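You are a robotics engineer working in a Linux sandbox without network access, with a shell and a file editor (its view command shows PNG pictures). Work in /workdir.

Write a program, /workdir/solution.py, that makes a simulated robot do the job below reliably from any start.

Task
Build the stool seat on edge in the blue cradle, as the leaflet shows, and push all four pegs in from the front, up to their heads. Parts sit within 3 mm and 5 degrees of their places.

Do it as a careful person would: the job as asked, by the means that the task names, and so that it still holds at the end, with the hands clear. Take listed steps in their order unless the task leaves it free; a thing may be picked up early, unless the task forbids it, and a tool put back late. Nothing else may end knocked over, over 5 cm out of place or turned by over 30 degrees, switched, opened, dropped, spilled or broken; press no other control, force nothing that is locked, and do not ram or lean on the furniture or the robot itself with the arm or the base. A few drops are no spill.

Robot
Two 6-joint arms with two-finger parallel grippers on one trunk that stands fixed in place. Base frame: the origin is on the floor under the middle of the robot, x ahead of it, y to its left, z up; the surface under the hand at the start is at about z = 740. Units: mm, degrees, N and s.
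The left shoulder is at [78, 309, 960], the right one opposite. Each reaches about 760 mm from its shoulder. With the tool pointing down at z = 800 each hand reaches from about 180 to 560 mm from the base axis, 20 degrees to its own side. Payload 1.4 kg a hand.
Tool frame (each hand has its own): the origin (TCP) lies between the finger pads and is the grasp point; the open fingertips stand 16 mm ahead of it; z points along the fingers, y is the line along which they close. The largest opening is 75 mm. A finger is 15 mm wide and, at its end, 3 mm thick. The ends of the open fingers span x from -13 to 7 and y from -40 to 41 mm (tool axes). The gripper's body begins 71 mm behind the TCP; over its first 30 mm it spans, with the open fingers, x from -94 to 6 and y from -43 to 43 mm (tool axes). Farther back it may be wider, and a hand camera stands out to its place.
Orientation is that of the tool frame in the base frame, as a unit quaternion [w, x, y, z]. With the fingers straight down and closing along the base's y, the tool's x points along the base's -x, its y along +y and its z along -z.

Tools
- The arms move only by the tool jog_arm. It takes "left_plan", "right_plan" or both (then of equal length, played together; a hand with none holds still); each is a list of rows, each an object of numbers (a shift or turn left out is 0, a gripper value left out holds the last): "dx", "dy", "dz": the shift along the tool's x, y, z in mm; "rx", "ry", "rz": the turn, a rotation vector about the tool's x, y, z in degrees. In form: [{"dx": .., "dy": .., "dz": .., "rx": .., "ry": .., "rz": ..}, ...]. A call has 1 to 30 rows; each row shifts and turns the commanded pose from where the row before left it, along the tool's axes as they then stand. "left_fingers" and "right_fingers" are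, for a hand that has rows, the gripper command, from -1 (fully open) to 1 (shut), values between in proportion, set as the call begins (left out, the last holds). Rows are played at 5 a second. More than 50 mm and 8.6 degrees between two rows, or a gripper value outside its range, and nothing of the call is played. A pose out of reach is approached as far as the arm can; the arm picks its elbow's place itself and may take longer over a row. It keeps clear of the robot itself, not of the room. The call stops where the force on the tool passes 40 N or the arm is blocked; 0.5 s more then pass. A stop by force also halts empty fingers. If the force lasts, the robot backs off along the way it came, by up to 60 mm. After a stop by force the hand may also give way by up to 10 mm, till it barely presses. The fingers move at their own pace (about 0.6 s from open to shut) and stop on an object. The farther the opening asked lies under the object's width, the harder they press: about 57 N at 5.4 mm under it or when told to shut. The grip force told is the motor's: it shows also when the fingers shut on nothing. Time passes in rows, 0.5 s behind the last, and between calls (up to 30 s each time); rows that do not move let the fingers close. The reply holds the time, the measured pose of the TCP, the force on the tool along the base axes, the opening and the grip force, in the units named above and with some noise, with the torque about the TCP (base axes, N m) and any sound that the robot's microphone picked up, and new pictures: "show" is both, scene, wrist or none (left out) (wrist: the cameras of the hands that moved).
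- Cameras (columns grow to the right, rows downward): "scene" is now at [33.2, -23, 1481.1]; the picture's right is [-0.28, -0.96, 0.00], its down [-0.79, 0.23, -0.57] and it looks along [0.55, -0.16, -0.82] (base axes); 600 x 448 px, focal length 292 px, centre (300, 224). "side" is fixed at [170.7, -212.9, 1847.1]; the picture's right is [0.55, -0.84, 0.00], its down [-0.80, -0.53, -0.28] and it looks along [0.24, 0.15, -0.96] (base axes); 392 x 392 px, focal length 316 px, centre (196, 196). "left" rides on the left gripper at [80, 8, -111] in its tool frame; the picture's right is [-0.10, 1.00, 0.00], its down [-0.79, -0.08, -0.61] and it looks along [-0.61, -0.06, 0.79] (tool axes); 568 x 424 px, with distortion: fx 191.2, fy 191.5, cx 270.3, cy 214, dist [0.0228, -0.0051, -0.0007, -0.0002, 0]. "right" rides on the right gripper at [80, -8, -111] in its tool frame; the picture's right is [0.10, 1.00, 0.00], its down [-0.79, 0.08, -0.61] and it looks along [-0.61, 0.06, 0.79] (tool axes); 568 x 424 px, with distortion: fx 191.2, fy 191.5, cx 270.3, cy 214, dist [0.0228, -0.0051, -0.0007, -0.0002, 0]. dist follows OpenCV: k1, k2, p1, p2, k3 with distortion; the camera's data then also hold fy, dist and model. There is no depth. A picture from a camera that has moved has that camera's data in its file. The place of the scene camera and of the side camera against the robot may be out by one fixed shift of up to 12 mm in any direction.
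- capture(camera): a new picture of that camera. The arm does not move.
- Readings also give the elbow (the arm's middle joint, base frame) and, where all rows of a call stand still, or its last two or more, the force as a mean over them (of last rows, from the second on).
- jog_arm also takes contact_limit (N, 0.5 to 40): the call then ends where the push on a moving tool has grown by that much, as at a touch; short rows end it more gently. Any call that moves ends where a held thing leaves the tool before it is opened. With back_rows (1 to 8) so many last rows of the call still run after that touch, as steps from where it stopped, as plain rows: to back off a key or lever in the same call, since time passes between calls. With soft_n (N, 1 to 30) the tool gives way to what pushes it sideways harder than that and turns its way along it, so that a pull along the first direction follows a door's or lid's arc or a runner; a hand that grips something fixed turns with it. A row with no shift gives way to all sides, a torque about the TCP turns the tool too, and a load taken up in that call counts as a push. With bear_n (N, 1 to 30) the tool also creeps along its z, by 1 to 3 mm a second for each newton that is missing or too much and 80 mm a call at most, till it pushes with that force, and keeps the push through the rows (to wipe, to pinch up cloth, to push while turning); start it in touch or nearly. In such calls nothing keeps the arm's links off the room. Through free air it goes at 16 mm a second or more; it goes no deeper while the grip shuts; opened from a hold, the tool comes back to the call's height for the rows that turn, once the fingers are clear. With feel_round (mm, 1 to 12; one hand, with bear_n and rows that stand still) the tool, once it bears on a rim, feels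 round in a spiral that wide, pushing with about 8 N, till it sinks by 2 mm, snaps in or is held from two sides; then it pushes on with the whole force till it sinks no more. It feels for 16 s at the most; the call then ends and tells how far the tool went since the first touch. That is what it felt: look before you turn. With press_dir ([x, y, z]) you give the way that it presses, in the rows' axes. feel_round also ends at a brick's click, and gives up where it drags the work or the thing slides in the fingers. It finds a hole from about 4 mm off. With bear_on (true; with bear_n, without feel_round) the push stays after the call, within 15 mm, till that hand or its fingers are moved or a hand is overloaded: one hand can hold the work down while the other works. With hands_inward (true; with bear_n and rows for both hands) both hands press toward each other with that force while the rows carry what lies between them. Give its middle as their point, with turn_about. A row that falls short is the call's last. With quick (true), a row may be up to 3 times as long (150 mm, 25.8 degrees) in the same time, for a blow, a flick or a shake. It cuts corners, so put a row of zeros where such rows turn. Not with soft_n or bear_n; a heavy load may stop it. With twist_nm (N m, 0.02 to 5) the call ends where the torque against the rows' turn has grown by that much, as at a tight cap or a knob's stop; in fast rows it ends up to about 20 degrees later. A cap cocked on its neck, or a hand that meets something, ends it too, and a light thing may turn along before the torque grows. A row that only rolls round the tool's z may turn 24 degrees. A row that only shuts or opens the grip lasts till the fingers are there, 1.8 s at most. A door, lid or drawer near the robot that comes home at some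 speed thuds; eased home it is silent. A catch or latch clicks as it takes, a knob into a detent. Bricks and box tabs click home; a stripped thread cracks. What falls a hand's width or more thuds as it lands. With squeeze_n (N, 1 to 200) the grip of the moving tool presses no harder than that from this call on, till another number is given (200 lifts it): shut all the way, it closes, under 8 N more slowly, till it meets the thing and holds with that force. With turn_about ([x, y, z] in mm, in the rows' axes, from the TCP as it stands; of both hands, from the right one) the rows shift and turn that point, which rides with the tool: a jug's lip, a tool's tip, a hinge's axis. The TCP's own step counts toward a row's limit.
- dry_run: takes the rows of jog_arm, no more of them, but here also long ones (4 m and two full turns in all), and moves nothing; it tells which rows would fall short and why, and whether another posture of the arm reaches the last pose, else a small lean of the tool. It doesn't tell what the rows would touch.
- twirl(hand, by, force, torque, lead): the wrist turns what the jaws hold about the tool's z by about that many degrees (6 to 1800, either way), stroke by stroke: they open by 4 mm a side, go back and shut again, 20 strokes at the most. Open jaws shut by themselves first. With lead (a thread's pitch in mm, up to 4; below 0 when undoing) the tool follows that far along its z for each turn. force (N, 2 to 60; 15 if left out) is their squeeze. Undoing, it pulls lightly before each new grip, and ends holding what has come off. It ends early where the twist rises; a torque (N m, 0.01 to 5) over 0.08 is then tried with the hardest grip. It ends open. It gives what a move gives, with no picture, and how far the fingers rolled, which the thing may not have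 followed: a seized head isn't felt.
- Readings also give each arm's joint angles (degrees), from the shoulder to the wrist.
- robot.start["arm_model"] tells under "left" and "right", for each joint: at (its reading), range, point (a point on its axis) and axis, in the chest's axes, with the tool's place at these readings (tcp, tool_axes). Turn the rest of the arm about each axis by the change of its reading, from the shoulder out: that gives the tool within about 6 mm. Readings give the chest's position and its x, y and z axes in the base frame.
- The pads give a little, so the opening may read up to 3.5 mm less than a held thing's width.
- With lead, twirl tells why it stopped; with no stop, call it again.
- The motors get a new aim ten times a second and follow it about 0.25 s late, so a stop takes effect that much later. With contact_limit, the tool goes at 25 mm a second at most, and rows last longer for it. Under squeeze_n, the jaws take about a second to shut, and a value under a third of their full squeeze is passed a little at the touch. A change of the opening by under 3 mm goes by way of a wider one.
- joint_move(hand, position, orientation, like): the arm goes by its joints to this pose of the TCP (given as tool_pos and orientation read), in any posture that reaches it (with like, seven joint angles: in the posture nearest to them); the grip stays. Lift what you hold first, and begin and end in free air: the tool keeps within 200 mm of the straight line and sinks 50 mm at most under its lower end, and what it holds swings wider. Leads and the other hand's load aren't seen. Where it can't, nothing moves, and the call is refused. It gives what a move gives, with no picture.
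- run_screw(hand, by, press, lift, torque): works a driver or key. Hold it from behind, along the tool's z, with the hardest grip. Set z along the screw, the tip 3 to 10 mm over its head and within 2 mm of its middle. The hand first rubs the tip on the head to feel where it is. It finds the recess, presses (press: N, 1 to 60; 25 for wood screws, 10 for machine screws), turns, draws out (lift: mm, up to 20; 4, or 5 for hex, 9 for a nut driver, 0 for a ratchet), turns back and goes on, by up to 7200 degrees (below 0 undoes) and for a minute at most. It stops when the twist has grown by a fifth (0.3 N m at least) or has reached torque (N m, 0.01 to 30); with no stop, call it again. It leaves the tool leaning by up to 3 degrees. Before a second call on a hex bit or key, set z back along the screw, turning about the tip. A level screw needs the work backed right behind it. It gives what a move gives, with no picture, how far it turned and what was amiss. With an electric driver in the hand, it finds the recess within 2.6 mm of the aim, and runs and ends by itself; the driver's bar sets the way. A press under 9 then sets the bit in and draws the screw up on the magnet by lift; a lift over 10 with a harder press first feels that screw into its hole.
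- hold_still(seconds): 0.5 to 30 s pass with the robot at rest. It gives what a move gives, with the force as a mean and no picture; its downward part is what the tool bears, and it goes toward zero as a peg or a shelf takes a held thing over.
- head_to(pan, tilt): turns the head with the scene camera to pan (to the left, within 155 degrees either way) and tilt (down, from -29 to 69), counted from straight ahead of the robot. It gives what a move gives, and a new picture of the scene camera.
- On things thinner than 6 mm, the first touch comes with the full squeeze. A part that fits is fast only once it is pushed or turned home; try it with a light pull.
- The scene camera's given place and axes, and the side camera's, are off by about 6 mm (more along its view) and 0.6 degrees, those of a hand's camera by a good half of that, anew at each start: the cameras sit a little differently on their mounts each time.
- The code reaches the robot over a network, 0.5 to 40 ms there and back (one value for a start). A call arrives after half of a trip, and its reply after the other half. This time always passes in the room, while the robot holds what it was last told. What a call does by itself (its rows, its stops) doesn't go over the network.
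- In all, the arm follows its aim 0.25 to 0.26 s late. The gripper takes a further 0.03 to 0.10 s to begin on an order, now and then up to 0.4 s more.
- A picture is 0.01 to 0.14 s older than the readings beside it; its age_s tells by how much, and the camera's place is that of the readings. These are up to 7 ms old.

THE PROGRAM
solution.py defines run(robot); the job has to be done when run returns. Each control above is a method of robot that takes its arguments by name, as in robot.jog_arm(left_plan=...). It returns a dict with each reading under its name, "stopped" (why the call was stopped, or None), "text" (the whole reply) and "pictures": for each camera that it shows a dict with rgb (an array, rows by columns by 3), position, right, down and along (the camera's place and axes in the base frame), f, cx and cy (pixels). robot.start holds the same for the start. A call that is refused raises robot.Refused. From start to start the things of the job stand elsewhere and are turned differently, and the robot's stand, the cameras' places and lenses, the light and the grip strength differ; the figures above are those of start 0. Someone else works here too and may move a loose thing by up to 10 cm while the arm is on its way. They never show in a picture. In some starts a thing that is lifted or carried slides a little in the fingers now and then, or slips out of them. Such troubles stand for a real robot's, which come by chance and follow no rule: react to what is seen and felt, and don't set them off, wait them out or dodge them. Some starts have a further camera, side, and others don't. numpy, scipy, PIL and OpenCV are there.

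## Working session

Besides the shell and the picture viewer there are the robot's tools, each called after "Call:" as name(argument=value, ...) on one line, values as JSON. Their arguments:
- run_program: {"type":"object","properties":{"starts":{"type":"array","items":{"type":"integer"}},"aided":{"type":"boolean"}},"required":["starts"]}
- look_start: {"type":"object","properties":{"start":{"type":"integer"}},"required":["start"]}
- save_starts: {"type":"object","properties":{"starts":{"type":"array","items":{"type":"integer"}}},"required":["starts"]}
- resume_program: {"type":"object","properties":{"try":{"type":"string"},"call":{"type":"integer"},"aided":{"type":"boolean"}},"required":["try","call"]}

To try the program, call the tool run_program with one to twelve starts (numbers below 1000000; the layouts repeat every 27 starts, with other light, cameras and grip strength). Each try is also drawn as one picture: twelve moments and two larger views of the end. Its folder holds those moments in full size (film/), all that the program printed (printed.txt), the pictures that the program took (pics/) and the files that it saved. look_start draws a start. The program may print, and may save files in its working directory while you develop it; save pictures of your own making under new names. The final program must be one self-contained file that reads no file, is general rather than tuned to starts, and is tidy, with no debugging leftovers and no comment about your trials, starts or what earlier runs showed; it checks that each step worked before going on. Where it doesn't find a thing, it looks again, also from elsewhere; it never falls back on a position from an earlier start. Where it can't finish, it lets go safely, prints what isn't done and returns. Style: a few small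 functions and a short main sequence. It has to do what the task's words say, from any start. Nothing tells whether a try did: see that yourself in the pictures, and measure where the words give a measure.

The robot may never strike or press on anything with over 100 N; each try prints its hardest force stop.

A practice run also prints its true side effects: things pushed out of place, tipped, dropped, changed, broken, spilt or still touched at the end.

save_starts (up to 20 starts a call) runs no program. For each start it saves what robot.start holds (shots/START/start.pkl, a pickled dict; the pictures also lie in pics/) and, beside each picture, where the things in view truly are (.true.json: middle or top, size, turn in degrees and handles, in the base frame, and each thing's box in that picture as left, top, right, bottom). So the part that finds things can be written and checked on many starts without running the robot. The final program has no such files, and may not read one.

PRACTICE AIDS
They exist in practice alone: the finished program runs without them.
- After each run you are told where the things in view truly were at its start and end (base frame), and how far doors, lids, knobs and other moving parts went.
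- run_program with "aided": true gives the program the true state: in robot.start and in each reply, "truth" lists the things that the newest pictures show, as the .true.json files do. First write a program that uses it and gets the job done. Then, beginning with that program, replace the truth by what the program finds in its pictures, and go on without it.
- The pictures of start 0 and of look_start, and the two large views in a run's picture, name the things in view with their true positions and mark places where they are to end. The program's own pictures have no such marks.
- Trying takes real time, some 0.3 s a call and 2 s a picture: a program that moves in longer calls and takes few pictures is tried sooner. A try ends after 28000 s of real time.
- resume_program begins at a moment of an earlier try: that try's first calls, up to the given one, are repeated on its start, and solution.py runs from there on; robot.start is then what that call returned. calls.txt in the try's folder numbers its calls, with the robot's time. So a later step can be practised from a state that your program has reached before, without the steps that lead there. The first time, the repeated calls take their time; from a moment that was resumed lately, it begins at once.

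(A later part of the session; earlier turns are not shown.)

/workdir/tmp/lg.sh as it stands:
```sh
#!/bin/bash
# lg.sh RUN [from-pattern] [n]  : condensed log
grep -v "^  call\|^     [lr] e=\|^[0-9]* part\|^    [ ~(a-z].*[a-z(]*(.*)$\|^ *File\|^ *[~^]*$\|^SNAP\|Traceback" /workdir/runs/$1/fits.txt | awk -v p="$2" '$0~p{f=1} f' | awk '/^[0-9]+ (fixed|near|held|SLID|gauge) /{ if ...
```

```bash
cd /workdir && cat src/g_grasps.py src/h_steps.py
```

```text
# ---------------------------------------------------------------- choosing grasps

STANDBY = 22  # how far before its opening a part is first looked at
AWKWARD = 2.5  # a strain that is worth a hand-over


class Grasp:
    """A pose T of the tool in a part's axes, the width it holds, how little it is liked and its opening before."""

    def __init__(self, T, width, cost, gape=None):
        self.T, self.width, self.cost, self.gape = T, width, cost, gape or min(OPEN, width + 26)


def leaning(back, up, lean):
    """The tool at a point of the x-z plane, closing along y, its fingers leaning from down toward +x."""
    return shift(-back, 0, up) @ turn(y=180 - lean)


# A peg can't be picked up in these grasps, only be taken from the other hand.
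FLAT = [Grasp(leaning(21.5, 7.5, lean), 14, 9, 40) for lean in (62, 64)]
GRASPS = {
    RAIL: [Grasp(side @ leaning(back, 21 - width / 2 - max(lean - 40, 0) / 10 if width > 24 else 5 - max(lean - 40, 0) / 10, lean), width,
                 abs(lean - 20) / 30 + abs(back - 5) / 30 + (width > 24))
           for side, width in ((turn(z=90), 24), (turn(y=90) @ turn(z=90), 30))
           for lean in (-20, 0, 20, 35, 48, 60, 70) for back in (-55, -20, 0, 20, 55)],
    SLAT: [Grasp(leaning(back, up - 109, lean), 54, abs(lean - 68) / 10 + abs(up - 86) / 20 + abs(back - 4) / 5)
           for lean, up in ((68, 86), (63, 84), (68, 96), (74, 98), (80, 122)) for back in (4, 8, 12.5)],
    PEG: [Grasp(T, 14, cost + (48 - gape) / 10, gape) for gape in (48, 35, 25) for T, cost in
          [(leaning(20.5, up, lean), abs(lean - 45) / 8) for lean, up in ((45, 12), (38, 12.5), (52, 11), (25, 13))]
          + [(shift(x=-11.5) @ turn(z=heading) @ leaning(lean / 3.5, 12, lean), 4)
             for heading, lean in ((0, 0), (0, 20), (180, 0), (180, 25), (180, 45))]]
    + [Grasp(turn(z=90 * s) @ leaning(lean / 3.5, 12, lean), 45, 7, 62) for s in SIDES for lean in (0, 20, 40)]  # by its ends
    + [Grasp(leaning(-11.5, 10.5, 0), 6, 8, 32), Grasp(leaning(-17, 14.5, -30), 6, 8, 32)]  # by its shaft
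    + FLAT,
}


def way_in(part_T, grasp, shape):
    """The direction in which the open hand comes up to a part."""
    if shape is SLAT and abs(part_T[2, 2]) > .7:
        return (part_T @ grasp.T)[:3, 2]
    return -UP


def way_out(bench, joint, T):
    """The shift that takes the hand at T off the part that it has put into a joint."""
    return -60 * T[:3, 2] if joint in SLATS else -50 * bench.way(joint)


def strain(room, T, offsets, width):
    """How awkward the tool's pose T is, together with these shifts of it; infinite where it can't be."""
    q, worst = None, 0
    for offset in [np.zeros(3), *offsets]:
        q = room.arm.reach(shift(*offset) @ T, q)
        gap = -1 if q is None else room.clearance(q, width, load=False)
        if gap < 0:
            return np.inf
        worst = max(worst, max(0, 25 - room.arm.leeway(q)) / 10 + max(0, 55 - q[2], q[2] - 140) / 10 + max(0, 3 - gap) / 3)
    return worst


def least(options):
    """The cheapest of some (cost, ...) options, or None if all are impossible."""
    best = min(options, key=lambda option: option[0], default=None)
    return best if best and best[0] < np.inf else None


def stand_off(room, T, way, back, width):
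    """A free pose about so far before T along the way; where the wrist is cramped, one that is higher and steeper."""
    poses = [shift(*back * (raised * UP - share * way)) @ T @ turn(y=raised * back / 3)
             for share, raised in ((1, 0), (.7, 0), (.7, .5), (.5, 0), (.5, .5))]
    best = least((strain(room, P, [], width) + number / 2, P) for number, P in enumerate(poses))


def picks(bench, part, arm, grasps):
    """For each grasp that can pick the part up: its strain and the fitting one of the part's like poses."""
    foot = apply(inv(bench.cradle.T) @ part.T, part.shape.points)[:, 2].min()
    room = Room(bench, arm, floor=min(BOARD, foot), alone=True)

    def effort(T, grasp):
        way = way_in(T, grasp, part.shape)
        cost = strain(room, T @ grasp.T, (-12 * way, 45 * UP), grasp.gape)
        return np.inf if cost < np.inf and stand_off(room, T @ grasp.T, way, 90, grasp.gape) is None else cost

    found = {grasp: least((effort(T, grasp), T) for T in part.T @ SYMMETRIES[part.shape] if (T @ grasp.T)[2, 2] < -.03)
             for grasp in grasps}
    return {grasp: best for grasp, best in found.items() if best}


def placings(bench, joint, arm, grasps, slack=0):
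    """For each grasp that can put a part into the joint: its strain and the part's like pose there."""
    seat = bench.seat(joint)
    room = Room(bench, arm, more=[(joint.shape, seat)], floor=0, alone=True, slack=slack)
    end = seat @ shift(*-min(slack, joint.enough / 2) * joint.axis)
    back = -(joint.depth + STANDBY + 3 - 2 * slack) * bench.way(joint)
    found = {grasp: least((strain(room, T, [back, .6 * way_out(bench, joint, T)], grasp.width + 6), S)
                          for S in SYMMETRIES[joint.shape] for T in [end @ S @ grasp.T] if T[2, 2] < -.03) for grasp in grasps}
    return {grasp: best for grasp, best in found.items() if best}


def costs(found):
    return {grasp: cost + grasp.cost for grasp, (cost, _) in found.items()}


def fitting_grasps(bench, joint):
    """For each arm the costs of the grasps that fit the joint; with less to spare where none does."""
    for slack in (0, 4):
        fitting = {arm: costs(placings(bench, joint, arm, GRASPS[joint.shape], slack)) for arm in bench.arms}
        if any(fitting.values()):
            break
    return fitting


def meeting(bench, shape, giver, gives, takes):
    """The best (cost, giver's grasp, taker's grasp, the part's pose, its like pose) for a hand-over."""
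    options, taker = [], bench.other(giver)
    rooms = [Room(bench, arm, alone=True) for arm in (giver, taker)]
    pairs = [(gives[give] + takes[take], give, take, S) for give in gives for take in takes for S in SYMMETRIES[shape]
             if hands_apart(shape, giver, give, taker, take, S)]
    for cost, give, take, S in itertools.islice(itertools.cycle(sorted(pairs, key=lambda pair: pair[0])[:12]), 480):
        pointing = turn(z=RNG.uniform(10, 70) * np.sign(-giver.pivots[0, 1])) @ turn(y=RNG.uniform(100, 170))
        T = shift(*RNG.uniform((330, -90, 960), (430, 90, 1100))) @ pointing @ turn(z=RNG.uniform(-120, 120)) @ inv(give.T)
        cost += strain(rooms[1], T @ S @ take.T, [-60 * (T @ S @ take.T)[:3, 2]], take.gape)
        if cost < np.inf:
            options.append((cost + strain(rooms[0], T @ give.T, [-50 * (T @ give.T)[:3, 2]], give.gape), give, take, T, S))
    return least(options)


def hands_apart(shape, giver, give, taker, take, like):
    """Whether two hands can hold a part at once, the second grasp being meant for that like pose of it."""
    one = giver.hand_balls(give.width, give.T, fine=shape is PEG)[:, None]
    two = taker.hand_balls(take.width, like @ take.T, fine=shape is PEG)
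    return (norm(one[..., :3] - two[:, :3], axis=2) - one[..., 3] - two[:, 3]).min() > (4.5 if shape is PEG else 12)


def vantage(bench, room, points, sight, distance):
    """A tool pose from which the hand's camera has the points in plain view, about along the sight line."""
    arm, spot, options = room.arm, np.mean(points, 0), []
    heading = np.degrees(np.arctan2(*(spot - arm.pivots[0])[1::-1]))
    for _ in range(1500):
        R = turn(z=heading + RNG.normal() * 30) @ leaning(0, 0, RNG.uniform(-10, 100)) @ turn(z=RNG.normal() * 25)
        x, y, far = RNG.normal() * .3, RNG.uniform(-.7, -.1), RNG.uniform(1, 2)
        ray = (R @ arm.mount)[:3, :3] @ (x, y, 1) / norm((x, y, 1))
        T = shift(*spot - far * distance * ray - (R @ arm.mount)[:3, 3]) @ R
        options.append((4 * norm(ray - sight / norm(sight)) + 3 * (far - 1) + 1.5 * np.hypot(x, y + .35), T))
    other = bench.other(arm)
    blockers, best = bench.standing() + hand_bodies(other.T, other.width), (np.inf, None)
    for cost, T in sorted(options, key=lambda option: option[0]):
        if cost > best[0]:
            break
        q, camera = arm.reach(T), T @ arm.mount
        if q is not None and room.clearance(q, OPEN) > 20:
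            x, y, z = apply(inv(camera), points).T
            lost = (np.abs(x) > 1.25 * z) | (np.abs(y) > z) | hidden(camera[:3, 3], points, blockers + hand_bodies(T, OPEN))
            best = least([best, (cost + strain(room, T, [], OPEN) + 6 * lost.mean(), T)]) or best
    return best[1]


# ---------------------------------------------------------------- looking round

PARKED = np.array([-38, 4, 96, 78, 90, -30])


def park(bench, arm):
    """Folds an arm back beside the bench, where it is in the way of neither the other nor the head's sight."""
    if np.abs(arm.q - PARKED).max() > 12:
        arm.follow(Room(bench, arm).route(PARKED) if bench.cradle else np.linspace(arm.q, PARKED, 12)[1:])


def fit_mount(arm, picture):
    """Corrects the camera's place on the hand by where it sees the fingers."""
    view = View(picture)
    view.T = arm.mount
    fingers = Shape([], [((FINGER_OUTLINE + (0, arm.width / 2, 0)) * (1, s, 1), (1, 0, 0)) for s in SIDES], 1.5)
    fit = Fit(view, [(fingers, EYE)], arm.mount, spread(4, .3), guesses=400)
    if fit.quality > .55:
        arm.mount = inv(fit.move) @ arm.mount


def find_cradle(bench, view):
    """The pose in which a view shows the cradle, its front toward the robot; or None."""
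    poses = candidates(view, CRADLE, EYE, [TABLE], lambda points: norm(points[:, :2], axis=1) < 900)[:3]
    poses = [T @ turn(z=180 * (T[:2, 0] @ T[:2, 3] < 0)) for T in poses] + ([bench.cradle.T] * 2 if bench.cradle else [])
    fits = [(Fit(view, [(CRADLE, T), *((joint.shape, T @ joint.T) for joint in bench.built)], T,
                 spread(6, 6, 8, .5, .5, 1.5)), T) for T in poses]
    log('cradle', [round(fit.quality, 2) for fit, T in fits])  #dbg
    best = least((-fit.quality, fit.move @ T) for fit, T in fits if fit.quality > (.55 if bench.cradle else .62))


def overview(bench):
    """Turns the head till it sees the cradle. Gives that view, set right by the cradle."""
    pan, tilt = bench.robot.start['head pan, tilt']
    for aside, lower in ((0, 0), (-20, 5), (20, -5), (-60, 0), (60, 0)):
        view = View(bench.robot.head_to(pan=pan + aside, tilt=min(tilt + lower, 68))['pictures']['scene'])
        view.blockers = bench.hands()
        seen = find_cradle(bench, view)
        if seen is not None:
            x, y, _, _, _, yaw = untwist(seen)
            T = shift(x, y, TABLE) @ turn(z=yaw)
            if not bench.cradle or norm(untwist(inv(bench.cradle.T) @ T) * (1, 1, 1, 0, 0, 5)) > 30:
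                bench.cradle = Part(CRADLE, T)
            view.T = bench.cradle.T @ inv(seen) @ view.T
            return view
    raise Setback('the cradle is not to be seen')


def study_cradle(bench, arm):
    """Calibrates an arm by looking at the cradle from several sides."""
    for height, lean, heading, roll in ((210, 25, 1, 0), (130, 45, .3, 25), (150, 30, .8, -40), (100, 55, .7, 0)):
        towards = bench.cradle.T[:2, 3] - arm.pivots[0, :2]
        facing = shift(*bench.cradle.T[:3, 3]) @ turn(z=heading * np.degrees(np.arctan2(towards[1], towards[0])))
        T = next((T for back in (50, 90, 20, 130, 170, 210) for T in [facing @ leaning(back, height, lean) @ turn(z=roll)]
                  if strain(Room(bench, arm, floor=60), T, [], OPEN) < 2), None)
        if T is not None:
            travel(bench, arm, T)
            bench.view(arm)
    if not arm.errors.any():
        raise Setback(f'the {arm.name} camera does not find the cradle')


def look_at(bench, room, points, sight, distance):
    """Takes a hand's camera to where it sees the points, if there is such a place in its room."""
    arm = room.arm
    if arm.width < OPEN - 5:
        arm.fingers(OPEN)
    for _ in range(2):
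        T = vantage(bench, room, points, sight, distance)
        with contextlib.suppress(Setback):
            if T is not None:
                travel(bench, arm, T)
                return True
    return False


def survey(bench):
    """Finds the loose parts anew: with the head, then with the hands' cameras, from further sides if need be."""
    for arm in bench.arms:
        park(bench, arm)
    views = [overview(bench)]
    take_stock(bench, views)
    for number, (arm, y) in enumerate(zip(bench.arms * 3, (230, -310, 100, -150, 380, -420))):
        if number > (1 if bench.setbacks < 2 else 3) and not any(map(bench.missing, SYMMETRIES)):
            break
        park(bench, bench.other(arm))
        if not arm.errors.any():
            study_cradle(bench, arm)
        points = apply(bench.cradle.T, [(x, y + aside, 25) for x in (-120, 0, 120) for aside in (-100, -30, 30, 100)])
        sight = bench.cradle.T[:3, :3] @ (.35, RNG.normal() * .15 * (number > 1) + .2 * (number == 0), -1)
        floor = BOARD + 210 * (bench.missing(SLAT) > 0)  # a slat that is not found yet may stand anywhere
        if look_at(bench, Room(bench, arm, floor=floor), points, sight, 320):
            views.append(bench.view(arm))
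        if number:
            take_stock(bench, views)
    bench.surveyed = True
    print('survey', len(views), *sorted(f"{'rsp'[[RAIL, SLAT, PEG].index(p.shape)]}{p.score:.2f}" for p in bench.loose))  #dbg


# ---------------------------------------------------------------- picking, handing over, laying down

def sight(bench, arm, part, wary=False):
    """Looks whether a part is still about where it was; if wary, its edges alone don't prove that it is there."""
    view = bench.view(arm)
    found = bench.refit(view, part) and not (wary and likeness(bench, view, part)[0] < .12)
    log('sight', found, round(likeness(bench, view, part)[0], 2), part.T[:3, 3], np.sqrt(np.diag(part.cov)))  #dbg
    return found


def close_on(bench, arm, part, grasp, way, halts):
    """Brings the open hand round a part, guided by its camera at halts so far before it, and shuts it."""
    arm.fingers(grasp.gape)
    part.cov = part.cov + resting(part.shape) * np.diag((1, 1, .1, .3, .3, 1))
    for back in halts:
        T = stand_off(Room(bench, arm), part.T @ grasp.T, way, back, arm.width)
        if T is None:
            raise Setback('the part cannot be reached')
        travel(bench, arm, T)
        if not sight(bench, arm, part, wary=back > 50 and part.shape is not PEG):
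            raise Setback('the part is not where it was')
    arm.way_out = -55 * way
    for _ in range(3):
        arm.settle(part.T @ grasp.T, way)
        sight(bench, arm, part)  # from so near it may not show well; the fingers will tell
        miss = untwist(inv(part.T @ grasp.T) @ arm.T)
        log('miss', miss.round(1))  #dbg
        if norm(miss[:3] * (1, .6, 1)) < 2.7 and norm(miss[3:]) < 2:
            break
    arm.fingers(0)
    if not -5 < arm.width - grasp.width < 2.5:
        raise Setback(f'the fingers closed to {arm.width:.0f} mm, not on the part')
    arm.held, arm.grip, arm.grip_cov = part, between_pads(inv(arm.T) @ part.T), spread(1.5, .6, 1.5, 2.5, 1, 1)


def between_pads(grip):
    """A part's pose in the tool's axes once the pads have centred and squared it."""
    normal = grip[:3, np.argmax(np.abs(grip[1, :3]))]
    grip = turn(*np.degrees(np.cross(normal * np.sign(normal[1]), (0, 1, 0)))) @ grip
    return shift(y=-grip[1, 3]) @ grip


def track_load(bench, arm, view, doubt=0):
    """Corrects the pose of the part in a hand by a view, and tells whether it shows; it may have slid in the fingers.

    The other hand's camera is in doubt about this arm: that share of the correction is laid on the work instead.
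    """
    down = np.r_[arm.T[2, :3] * (1, 0, 1), 0, 0, 0] * min(12, arm.held.shape.size / 6)
    covs = arm.grip_cov + [spread(.4, .2, .4, .4, .7, .3), spread(3, 1, 3, 1.5, 7, 1.5) + np.outer(down, down)]
    fits = [PartFit(view, arm.held.shape, arm.T @ arm.grip, arm.T, cov + doubt, bench.standing(), 400) for cov in covs]
    slid = int(fits[1].weight > .7 * fits[0].weight and fits[1].quality > fits[0].quality + .06)
    fit, cov = fits[slid], covs[slid]
    note(view, 'SLID' if slid else 'held', fit, [(arm.held.shape, fit.raw)], bench.standing())  #dbg
    if fit.found:
        gain = cov @ inv(cov + doubt)
        arm.grip, arm.grip_cov = twist(gain @ fit.twist) @ arm.grip, cov - gain @ (cov + doubt - fit.cov) @ gain.T
        bench.sway = arm.T @ arm.grip @ inv(fit.T) @ bench.sway
    return fit.found


def pick(bench, arm, part, grasp, T):
    """Picks a part up; T is the one of its like poses that the grasp is meant for."""
    park(bench, bench.other(arm))
    part.T = T
    close_on(bench, arm, part, grasp, way_in(T, grasp, part.shape), (90, 40))
    bench.loose.remove(part)
    arm.way_out = 45 * UP
    arm.leave()
    track_load(bench, arm, bench.view(arm))
    log('picked', untwist(arm.grip @ grasp.T).round(1))  #dbg


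def let_go(bench, arm, way_out):
    arm.relax()
    width, arm.held, arm.way_out = arm.width + (11 if arm.held.shape is SLAT else 18), None, way_out
    arm.fingers(width)
    if not arm.leave():
        park(bench, arm)


def hand_over(bench, giver, take, T, like):
    """Holds the part out at T; the other hand takes it, and the first one lets go."""
    part, taker = giver.held, bench.other(giver)
    park(bench, taker)
    travel(bench, giver, T @ inv(giver.grip))
    track_load(bench, giver, bench.view(giver))
    part.T, part.cov, giver.held = giver.T @ giver.grip @ like, spread(3, 1.5), None
    bench.loose.append(part)
    try:
        close_on(bench, taker, part, take, (part.T @ take.T)[:3, 2], [45])
    finally:
        bench.loose.remove(part)
        giver.held = part
    taker.way_out = None
    giver.relax()
    giver.held, giver.way_out = None, -50 * giver.T[:3, 2]
    giver.fingers(giver.width + 30)
    giver.leave()
    track_load(bench, taker, bench.view(taker))
    log('taken', untwist(taker.grip @ take.T).round(1))  #dbg
    park(bench, giver)


def lay_down(bench, arm, fitting):
    """Lays the held part on the bench, if possible so that it can be picked up in one of the fitting grasps."""
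    part, room, options = arm.held, Room(bench, arm, floor=0, alone=True, slack=4), []
    things = Room(bench, arm, floor=-50)
    rests = [rest for _, shape, rest in RESTS if shape is part.shape]
    for attempt in range(4000):
        drop = max(0, attempt / 40 - 50)  # for a grasp that keeps the part from being set right down
        place = shift(*RNG.uniform((-150, -330), (60, 330))) @ turn(z=RNG.uniform(0, 360)) @ rests[RNG.integers(len(rests))]
        x, y, _ = apply(place, part.shape.points).T
        bare = np.abs(y).max() < 135
        T = bench.cradle.T @ shift(z=drop + (1 if bare else BOARD)) @ place
        if x.min() < -175 or things.gap(with_radius(apply(T, part.shape.points[::5]), 0)) < 20:
            continue
        best = least((strain(room, T @ S @ inv(arm.grip), [45 * UP], arm.width + 12), T @ S)
                     for S in SYMMETRIES[part.shape] if (T @ S @ inv(arm.grip))[2, 2] < -.3)
        if best:
            again = [cost + fitting[hand][grasp] for hand in bench.arms
                     for grasp, (cost, _) in picks(bench, Part(part.shape, T), hand, fitting[hand]).items()]
            options.append((best[0] + drop + 3 * (not bare) + min([20, *again]), best[1]))
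        if len(options) > 40:
            break
    if not options:
        raise Setback('there is no room to lay the part down')
    T = least(options)[1]
    log('lay', least(options)[0], untwist(inv(bench.cradle.T) @ T))  #dbg
    park(bench, bench.other(arm))
    travel(bench, arm, shift(z=35) @ T @ inv(arm.grip))
    track_load(bench, arm, bench.view(arm))
    arm.way_out = 45 * UP
    arm.settle(T @ inv(arm.grip), -UP)
    part.T, part.cov = T, resting(part.shape)
    bench.loose.append(part)
    let_go(bench, arm, 55 * UP)


def takings(shape, giver, taker, fitting):
    """The grasps in which to take a part over: those that fit the joint, or else such that it can be handed back."""
    if shape is PEG:
        return fitting[taker] if {*fitting[giver], *fitting[taker]} <= {*FLAT} else {}
    return fitting[taker] or {grasp: grasp.cost + 3 for grasp in GRASPS[shape] if any(
        hands_apart(shape, taker, grasp, giver, last, S) for last in fitting[giver] for S in SYMMETRIES[shape])}


def best_pick(bench, shape, fitting):
    """The arm, part, grasp and like pose to pick with: straight for the joint, else for a hand-over, else anyhow."""
    found = {(arm, part): picks(bench, part, arm, GRASPS[shape]) for arm in bench.arms for part in bench.loose if part.shape is shape}
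    best = least((cost + fitting[arm][grasp], arm, part, grasp) for (arm, part), some in found.items()
                 for grasp, (cost, _) in some.items() if grasp in fitting[arm])
    if not best or best[0] > AWKWARD + 2:
        plans = {(arm, part): meeting(bench, shape, arm, costs(some), takings(shape, arm, bench.other(arm), fitting))
                 for (arm, part), some in found.items()}
        best = least([(plan[0], *key, plan[1]) for key, plan in plans.items() if plan] + [best or (np.inf,)])
    best = best or least((cost, *key, grasp) for key, some in found.items() for grasp, cost in costs(some).items())
    if not best:
        raise Setback('no such part is within reach')
    log('pick', round(best[0], 1), best[1].name, best[2].T[:3, 3], untwist(best[3].T))  #dbg
    return *best[1:], found[best[1:3]][best[3]][1]


def fetch(bench, joint):
    """Gets a part into a hand so that it can be put into the joint. Gives that arm."""
    shape, fitting = joint.shape, fitting_grasps(bench, joint)
    for _ in range(5):
        if not bench.loads():
            if not bench.surveyed:
                survey(bench)
            pick(bench, *best_pick(bench, shape, fitting))
        arm = next(arm for arm in bench.arms if arm.held)
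        held = Grasp(inv(arm.grip), arm.width, 0)
        placing = placings(bench, joint, arm, [held], slack=4)
        effort, like = placing.get(held, (np.inf, None))
        plan = effort > AWKWARD and meeting(bench, shape, arm, {held: 0}, takings(shape, arm, bench.other(arm), fitting))
        log('effort', round(effort, 1), plan and round(plan[0], 1))  #dbg
        if placing and not (plan and plan[0] < effort + 1):
            arm.grip = arm.grip @ inv(like)
            return arm
        if plan:
            hand_over(bench, arm, *plan[2:])
        else:
            lay_down(bench, arm, fitting)
    raise Setback('the part could not be got into a fitting grasp')
```

```bash
cd /workdir && cat src/i_joining.py
```

```text
# ---------------------------------------------------------------- putting in

SEARCH = 1.6 * np.array([(0, 0), (0, 0), (1, 0), (-1, 0), (0, 1), (0, -1)])  # where to try, beside an opening as it is seen


def watch(bench, joint, arm):
    """Takes a hand's camera to where it sees the joint well. Tells whether there is such a place."""
    seat, room = bench.seat(joint), Room(bench, arm)
    room.balls = np.vstack([room.balls + np.r_[ahead * bench.way(joint), 5] for ahead in (0, 28, 56)])  # the other's stroke
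    points = np.vstack([joint.tips - back * joint.axis for back in (joint.depth + 1, 40, 60)])
    if joint.shape is RAIL:
        sight = (1, 0, .33 if joint is TOP else -.6)
        return look_at(bench, room, apply(seat, points - (13, 0, 0)), seat[:3, :3] @ sight, 190)
    side = np.sign(apply(inv(seat), arm.pivots[0])[1])
    return look_at(bench, room, apply(seat, points), seat[:3, :3] @ (.5, -side, -.4), 160)


def view_work(bench, joint, arm):
    """A new view from a hand's camera, and how the parts that a joint goes into have swayed, if they show."""
    bench.sway = EYE
    view = bench.view(arm, steady=TOP not in joint.hosts)
    A = adjoint(inv(arm.T) @ bench.seat(BOTTOM))
    play = spread(.7, .7, .2, .1, 2.5 if TOP in joint.hosts else 1 if joint is TOP else .5, .3)
    fit = bench.fit(view, joint.hosts or [bench.cradle], arm.T, arm.doubt() + A @ play @ A.T)
    return view, fit.move if fit.found else None


def observe(bench, joint, arm, eyes):
    """Looks at the held part and the work. Gives how far it has to go, how far it is off, and the work's lean."""
    looks = [(eye, *view_work(bench, joint, eye)) for eye in eyes]
    sways, seen = [sway for _, _, sway in looks if sway is not None], False
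    if not sways:
        raise Setback('the work is not to be seen in its place')
    bench.sway = sways[0]
    for eye, view, sway in looks:
        if eye is arm:
            seen |= track_load(bench, arm, view)
        elif sway is not None:
            view.T = bench.sway @ inv(sway) @ view.T
            seen |= track_load(bench, arm, view, arm.doubt() + (spread(1.2, .6) if arm in eyes else spread(4, 1)))
        log('    ', eye.name[0], untwist(inv(bench.seat(joint)) @ arm.T @ arm.grip).round(1), np.round(bench.offset(joint, arm.T @ arm.grip), 1), 'sway', None if sway is None else untwist(inv(bench.cradle.T @ joint.T) @ sway @ bench.cradle.T @ joint.T).round(1)[[0, 1, 2, 4]])  #dbg
    if not seen:
        raise Setback('the part is not to be seen in the hand')
    return *bench.offset(joint, arm.T @ arm.grip), norm(untwist(sways[-1])[3:])


def short_of(bench, joint, arm, togo, offset=0):
    """The pose of the tool that leaves its part so far short of the seat, and by the offset beside it."""
    return bench.seat(joint) @ shift(*offset - togo * joint.axis) @ inv(arm.grip)


def line_up(bench, joint, arm, eyes):
    """Brings the held part to rest right before its opening, where arm and grip are measured anew."""
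    for attempt in range(5):
        arm.settle(short_of(bench, joint, arm, joint.depth + 7), bench.way(joint))
        if observe(bench, joint, arm, eyes)[1] < 2 + attempt / 2:
            return
    raise Setback('the part cannot be lined up')


def push_in(bench, joint, arm, eyes, offset):
    """Runs the held part into its opening and pushes it on, step by step. Gives how far it then has to go."""
    togo, stalls, force = joint.depth - 1.5, 0, 0 if TOP in joint.hosts else 1.5 if joint in PEGS else 2.5
    arm.settle(short_of(bench, joint, arm, joint.depth + 3, offset), bench.way(joint), beyond=10)
    for _ in range(12):
        before, (togo, aside, lean) = togo, observe(bench, joint, arm, eyes)
        stalls = stalls + 1 if before - togo < 1.5 else 0
        log('  push', round(togo, 1), stalls, 'aside', round(aside, 1), offset, truth_near(bench, joint))  #dbg
        entered = togo < joint.depth - (3.5 if joint in PEGS else 1.2)
        astray = stalls > 0 and togo > joint.caught and aside > 2.2 + norm(offset)
        missed = togo > joint.depth + 1.5 or stalls > 1 and not entered or astray
        stuck = stalls > (0 if togo < joint.caught - 4 else 3) or lean > 3.5
        if togo < joint.enough or missed or stuck:
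            break
        arm.advance(short_of(bench, joint, arm, max(togo - 8, joint.enough - 4), offset))
        if stalls and force and entered:
            arm.shove(min(stalls, 2) * force * bench.way(joint), apply(arm.T @ arm.grip, joint.tips.mean(0)))
    return togo


def gauge(bench, joint, eye):
    """Measures how far the part in a joint has yet to go. Tells whether it shows there."""
    view, sway = view_work(bench, joint, eye)
    if sway is None:
        return False
    bench.sway, along = sway, np.r_[joint.axis, 0, 0, 0]
    play, others = spread(.35, .3 + 60 / joint.shape.size) + 25 * np.outer(along, along), bench.standing(joint)
    poses = [bench.seat(joint) @ shift(*-togo * joint.axis) for togo in (0, max(bench.built[joint], 8))]
    fit = max((PartFit(view, joint.shape, T, T @ shift(*.6 * joint.tips.mean(0)), play, others) for T in poses),
              key=lambda fit: fit.quality)
    note(view, 'gauge', fit, [(joint.shape, fit.raw)], others)  #dbg
    if fit.found and along @ fit.cov @ along < 2.5:
        bench.built[joint] = bench.offset(joint, fit.T)[0]
    log('  gauge', eye.name, round(bench.offset(joint, fit.T)[0], 1), 'sd', np.sqrt(along @ fit.cov @ along).round(2), untwist(inv(bench.seat(joint)) @ fit.T).round(1), truth_near(bench, joint))  #dbg
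    bench.sway = EYE
    return fit.found


def insert(bench, joint):
    """Fetches a part, lines it up, pushes it into the joint and lets go."""
    arm = fetch(bench, joint)
    other = bench.other(arm)
    park(bench, other)
    travel(bench, arm, short_of(bench, joint, arm, joint.depth + STANDBY))
    eyes = [arm]
    if joint is not BOTTOM and watch(bench, joint, other):
        eyes = [other] if joint is TOP else [arm, other]
    arm.way_out = -35 * bench.way(joint)
    observe(bench, joint, arm, eyes)
    for offset in SEARCH @ np.eye(3)[joint.axis == 0]:
        line_up(bench, joint, arm, eyes)
        togo = push_in(bench, joint, arm, eyes, offset)
        if togo < joint.caught:
            bench.built[joint] = max(togo, 2 * joint.home)
            let_go(bench, arm, way_out(bench, joint, arm.T))
            if joint not in PEGS:  # these are always pressed home
                gauge(bench, joint, eyes[-1])
            return
    raise Setback('the part did not go in')


def prodding(bench, joint):
    """The arm and the tool's pose that set the shut fingertips on the part's back, when it is home."""
    back = {PEG: (-22.5, 0, 0), SLAT: (0, 0, 109), RAIL: (0, RNG.choice(SIDES) * PITCH / 2, 15)}[joint.shape]
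    spot, corner = bench.seat(joint) @ shift(*back), shift(12 if joint.shape is PEG else -7, 0, -16)
    poses = [(abs(heading) / 20 + abs(lean - 55) / 10, spot @ turn(z=heading) @ leaning(0, 0, lean) @ corner)
             for heading in (0, -20, 20) for lean in (55, 48, 62)]
    rooms = [Room(bench, arm, floor=0, but=[joint], alone=True) for arm in bench.arms]
    best = least((cost + strain(room, T, [-45 * bench.way(joint)], 0) + norm((room.arm.T - T)[:3, 3]) / 200, room.arm, T)
                 for room in rooms for cost, T in poses)
    if not best:
        raise Setback('no hand reaches the part')
    return best[1:]


def look_again(bench, joint, arm):
    """Gauges a joint from other places. A part that doesn't show there counts as out of it if it is found elsewhere."""
    eye = bench.other(arm)
    if any(watch(bench, joint, eye) and gauge(bench, joint, eye) for _ in range(2)) or gauge(bench, joint, arm):
        return True
    togo = bench.built.pop(joint)
    with contextlib.suppress(Setback):
        survey(bench)
    if bench.missing(joint.shape):
        bench.built[joint] = togo
    return False


def press_home(bench, joint):
    """Presses a part that stands proud home with the fingertips, while the other hand watches."""
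    arm, T = prodding(bench, joint)
    eye, way, beyond = bench.other(arm), bench.way(joint), 8
    park(bench, eye)
    arm.fingers(0)
    travel(bench, arm, shift(*-(bench.built[joint] + 25) * way) @ T)
    sway = view_work(bench, joint, arm)[1]
    T = T if sway is None else sway @ T
    eye = eye if watch(bench, joint, eye) else arm
    gauge(bench, joint, eye)
    gaps = [bench.built[joint]]
    for _ in range(6):
        arm.way_out = -(25 + beyond) * way
        arm.settle(shift(*-(gaps[-1] + 4) * way) @ T, way, beyond=int(gaps[-1] + 4 + beyond))
        arm.leave()
        if not (gauge(bench, joint, eye) or look_again(bench, joint, arm)):
            raise Setback('the part is not to be seen in its joint')
        gaps.append(bench.built[joint])
        if gaps[-1] <= joint.home >= min(gaps[:-1]):  # it takes two looks to trust that
            return
        beyond = min(beyond + min(gaps) + 2, 22)
    if bench.built[joint] > joint.home:
        raise Setback('the part does not go home')


# ---------------------------------------------------------------- the job

PATIENCE = 20  # setbacks


def back_off(bench):
    """After a setback: notes what the hands still hold and takes them clear."""
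    bench.sway, bench.surveyed = EYE, False
    for arm in bench.arms:
        with contextlib.suppress(Setback):
            if arm.held:
                arm.fingers(0)
        if arm.width < EMPTY:
            arm.held = None
        with contextlib.suppress(Setback):
            if not arm.held and arm.way_out is not None:
                arm.fingers(arm.width + 20)
            if not arm.leave():
                park(bench, arm)


def unfinished(bench):
    return [joint for joint in JOINTS if bench.built.get(joint, np.inf) > joint.home]


def build(bench):
    """Works through the joints in their order, and goes on after setbacks."""
    while unfinished(bench) and bench.setbacks < PATIENCE:
        joint = unfinished(bench)[0]
        try:
            if not bench.cradle:
                survey(bench)
            log('##', joint.name, bench.built.get(joint))  #dbg
            snap(bench)  #dbg
            (press_home if joint in bench.built else insert)(bench, joint)
            print(short(joint), f'{bench.built[joint]:.1f}', end='; ')  #dbg
        except (Setback, bench.robot.Refused) as why:
            print(f'{joint.name}: {why}')
            log('!!', traceback.format_exc()[-900:])  #dbg
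            bench.setbacks += 1
            back_off(bench)


def finish(bench):
    """Lays down what is still held, takes the hands clear and tells what isn't done."""
    for arm in bench.arms * 3:
        with contextlib.suppress(Setback, bench.robot.Refused):
            if arm.held:
                lay_down(bench, arm, dict.fromkeys(bench.arms, {}))
    for arm in bench.arms:
        with contextlib.suppress(Setback, bench.robot.Refused):
            if arm.held:
                let_go(bench, arm, 50 * UP)
            park(bench, arm)
    left = ', '.join(joint.name for joint in unfinished(bench))
    print(f'Not done: {left}.' if left else 'The seat is built and all four pegs are home.')


def run(robot):
    bench = Bench(robot)
    for arm in bench.arms:
        fit_mount(arm, robot.start['pictures'][arm.name])
    build(bench)
    finish(bench)
```

```bash
cd /workdir && bash tmp/lg.sh 056_start100 "## left peg of the top rail" 60 260
```

```text
 |## left peg of the top rail None |cradle [np.float64(0.78), np.float64(0.28), np.float64(0.28), np.float64(0.78), np.float64(0.78)]95 f0.66/483
96 f0.80/566 |pick 1.0 right [431.59 147.08 756.53] [-20.5 0. 12. 0. 135. 0. ]
97 f0.68/973 |sight True 0.59 [431.72 148.23 756.18] [2.56 0.49 2.06 0.94 0.73 0.63]
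98 f0.71/875 |sight True 0.47 [432.41 148.26 755.58] [2.27 0.42 1.11 0.88 0.54 0.54]
99 f0.74/686 |sight True 0.41 [432.9 148.25 755.55] [2.13 0.44 0.55 0.87 0.58 0.64] |miss [-3.1 1.2 -0.7 -0.2 -0.1 -0. ]
100 f0.72/684 |sight True 0.45 [432.11 147.69 756.33] [2.17 0.41 0.5 0.83 0.55 0.64] |miss [-1.8 1.2 1.2 -0.1 -0.5 0. ]
101 f0.71/907 h0.86/24 |picked [ 2. -0.2 -2. -0.8 1. -0.1] |effort 0 False
102 f0.79/215 n0.68/470
103 f0.75/201 n0.73/316
102 h0.85/24 | r [-51.1 -2.8 -1.2 -0.1 0.5 0.6] [51.1 2.5] sway [1. 0.7 0.9 0.4]
103 h0.68/21 | l [-51. -2.3 -1.9 -0.1 0.4 0.7] [51. 2.1] sway [ 4.1 0.6 -0.5 0.9]
104 f0.73/92 n0.69/545
105 f0.71/195 n0.74/283
104 h0.85/24 | r [-32.7 -1.7 1.1 0.4 0.3 0.2] [32.7 1.6] sway [ 1.3 1.3 -0.5 0. ]
105 h0.70/27 | l [-31.5 -0.7 -0.9 0.3 0. 0. ] [31.5 0.9] sway [ 4.1 0.9 -0.8 0.9]
106 f0.68/79 n0.73/631
107 f0.70/189 n0.76/279
106 h0.84/24 | r [-22.8 -1.4 -0.9 0.3 -1.7 0.7] [22.8 1.2] sway [ 8. 1.7 -0.3 1.8]
107 h0.74/24 | l [-22.1 -1.4 -1. 0.3 -2. 0.4] [22.1 1.2] sway [ 9.8 1.1 -0.4 2.6] | push 22.1 1 aside 1.2 [0. 0. 0.] rail[ -1 -1 239]2 peg[-36 68 239]90
108 f0.69/64 n0.77/634
109 f0.72/185 n0.75/279
108 h0.85/27 | r [-10.5 0.3 0.5 0. 1.2 0.5] [10.5 0.5] sway [ 5.1 1.3 -0.8 0.7]
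109 h0.64/23 | l [-11.2 0.3 0.4 -0.1 1.3 0.4] [11.2 0.4] sway [ 6.7 1.1 -0.7 1.6] | push 11.2 0 aside 0.4 [0. 0. 0.] rail[ -5 -1 239]1 peg[-27 70 240]89
110 f0.66/54 n0.70/674
111 f0.70/183 n0.74/286
110 h0.85/27 | r [-8.8 0.3 1. 0.1 -0.8 0.6] [8.8 1.3] sway [ 9.3 1. -0.1 2. ]
111 h0.76/21 | l [-8.2 0.9 -0.2 -0. -0.9 0.4] [8.2 1.1] sway [12. 0.6 0.5 3.2] | push 8.2 0 aside 1.1 [0. 0. 0.] rail[ 0 -1 240]2 peg[-20 70 241]90
112 f0.73/51 n0.75/692
113 f0.75/180 n0.71/293
112 h0.83/27 | r [-4.2 0.1 0.4 0.1 0.2 0.2] [4.2 0.3] sway [ 9.7 1.1 -0.5 2.1]
113 h0.77/17 | l [-3.5 0.5 -0.4 0.1 0.1 0.1] [3.5 0.6] sway [10.9 0.8 0.2 3. ] | push 3.5 0 aside 0.6 [0. 0. 0.] rail[ 0 -2 239]2 peg[-16 70 240]89 |## left peg of the top rail 3.6
114 f0.77/64 n0.67/547
115 f0.77/208 n0.72/339 g0.72/19 | gauge left 4.4 sd 0.75 [-4.4 -0. -0.8 -0.6 -3. 0.1] rail[ -6 -1 239]0 peg[-22 69 238]93
116 f0.70/219 n0.73/336 g0.80/15 | gauge left -0.4 sd 1.02 [ 0.4 -0.1 -0.6 -0.2 -2.2 0.6] rail[ -6 -1 239]0 peg[-19 70 239]92
117 f0.75/224 n0.72/337 g0.80/15 | gauge left -0.9 sd 1.01 [ 0.9 -0.2 -0.5 -0.9 -1.9 0.7] rail[ -6 -1 239]0 peg[-19 70 239]92 |## right peg of the top rail None |pick 1.2 right [ 546.9 -278.69 755.26] [-20.5 0. 12. 0. 135. 0. ]
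118 f0.60/826 |sight True 0.6 [ 548.16 -280.43 754.96] [3.11 0.3 2.56 0.9 0.67 0.58]
119 f0.52/572 |sight True 0.44 [ 548.66 -281.09 753.88] [2.29 0.24 1.05 0.84 0.54 0.55]
120 f0.55/427 |sight True 0.36 [ 547.87 -280.4 755.9 ] [2.16 0.31 0.54 0.84 0.64 0.65] |miss [-2. 0.9 3. 0.1 -0.5 -0.5]
121 f0.52/426 |sight True 0.22 [ 547.22 -280.88 756.38] [2.21 0.29 0.5 0.84 0.65 0.67] |miss [ 2.5 0.7 0.4 0. 0.4 -0. ]
122 f0.53/571 h0.81/23 |picked [-3. -0.1 -0.6 -0.4 -0.3 0.3] |effort 0 False
123 f0.80/298 n0.69/469
124 f0.00/0 n0.64/407
123 h0.87/22 | r [-53.2 -3.3 -6.3 -0.6 0.5 1.2] [53.2 6.4] sway [2.5 0.2 1.3 1.1]
124 h0.71/28 | l [-52.1 -3.1 -6.4 -0.4 1.1 1.7] [52.1 6.9] sway [ 1.8 0.5 -6.1 1.1]
125 f0.80/260 n0.65/532
126 f0.00/0 n0.62/409
125 h0.87/25 | r [-31. -0.3 0.8 -0. -0.4 -0.3] [31. 1.] sway [3.1 0.1 1.4 1.1]
126 h0.82/24 | l [-29.7 -0. 0.9 0.1 -0.3 -0.1] [29.7 1.1] sway [ 1.4 0.7 -5.9 1.2]
127 f0.80/189 n0.66/563
128 f0.00/0 n0.67/398
127 h0.86/24 | r [-22. -1.1 -1.6 0.1 -1.4 0.1] [22. 1.1] sway [8. 0. 1.7 2.8]
128 h0.81/22 | l [-22.6 -1.5 -1.1 0.1 -2.1 -0.2] [22.7 1.5] sway [ 8.5 0.4 -6. 3.5] | push 22.7 1 aside 1.5 [0. 0. 0.] rail[ -1 -1 239]2 peg[-34 -75 239]89
129 f0.79/284 n0.67/545
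130 f0.00/0 n0.62/399
129 h0.86/25 | r [-25.7 -0.4 0.1 -0.1 2.9 -0.2] [25.8 1. ] sway [ 3.5 -0.2 1.3 1. ]
130 S0.82/26 | l [-27.7 -1.1 -0.2 -0.3 -0.1 -0.9] [27.7 1.5] sway [ 4.9 0.3 -7.2 3.6]
131 f0.82/214 n0.66/546
132 f0.00/0 n0.66/401
131 S0.88/27 | r [-23.8 -0.6 0.4 -0.2 1.1 -0.4] [23.8 0.8] sway [11.3 -0.1 1.8 3.4]
132 h0.58/27 | l [-23.3 -0.3 1.6 0.1 1.3 -0.1] [23.3 1.1] sway [ 5.6 0.3 -6.6 2.5] | push 23.3 1 aside 1.1 [0. 0. 0.] rail[ -5 -1 239]0 peg[-30 -74 240]87
```

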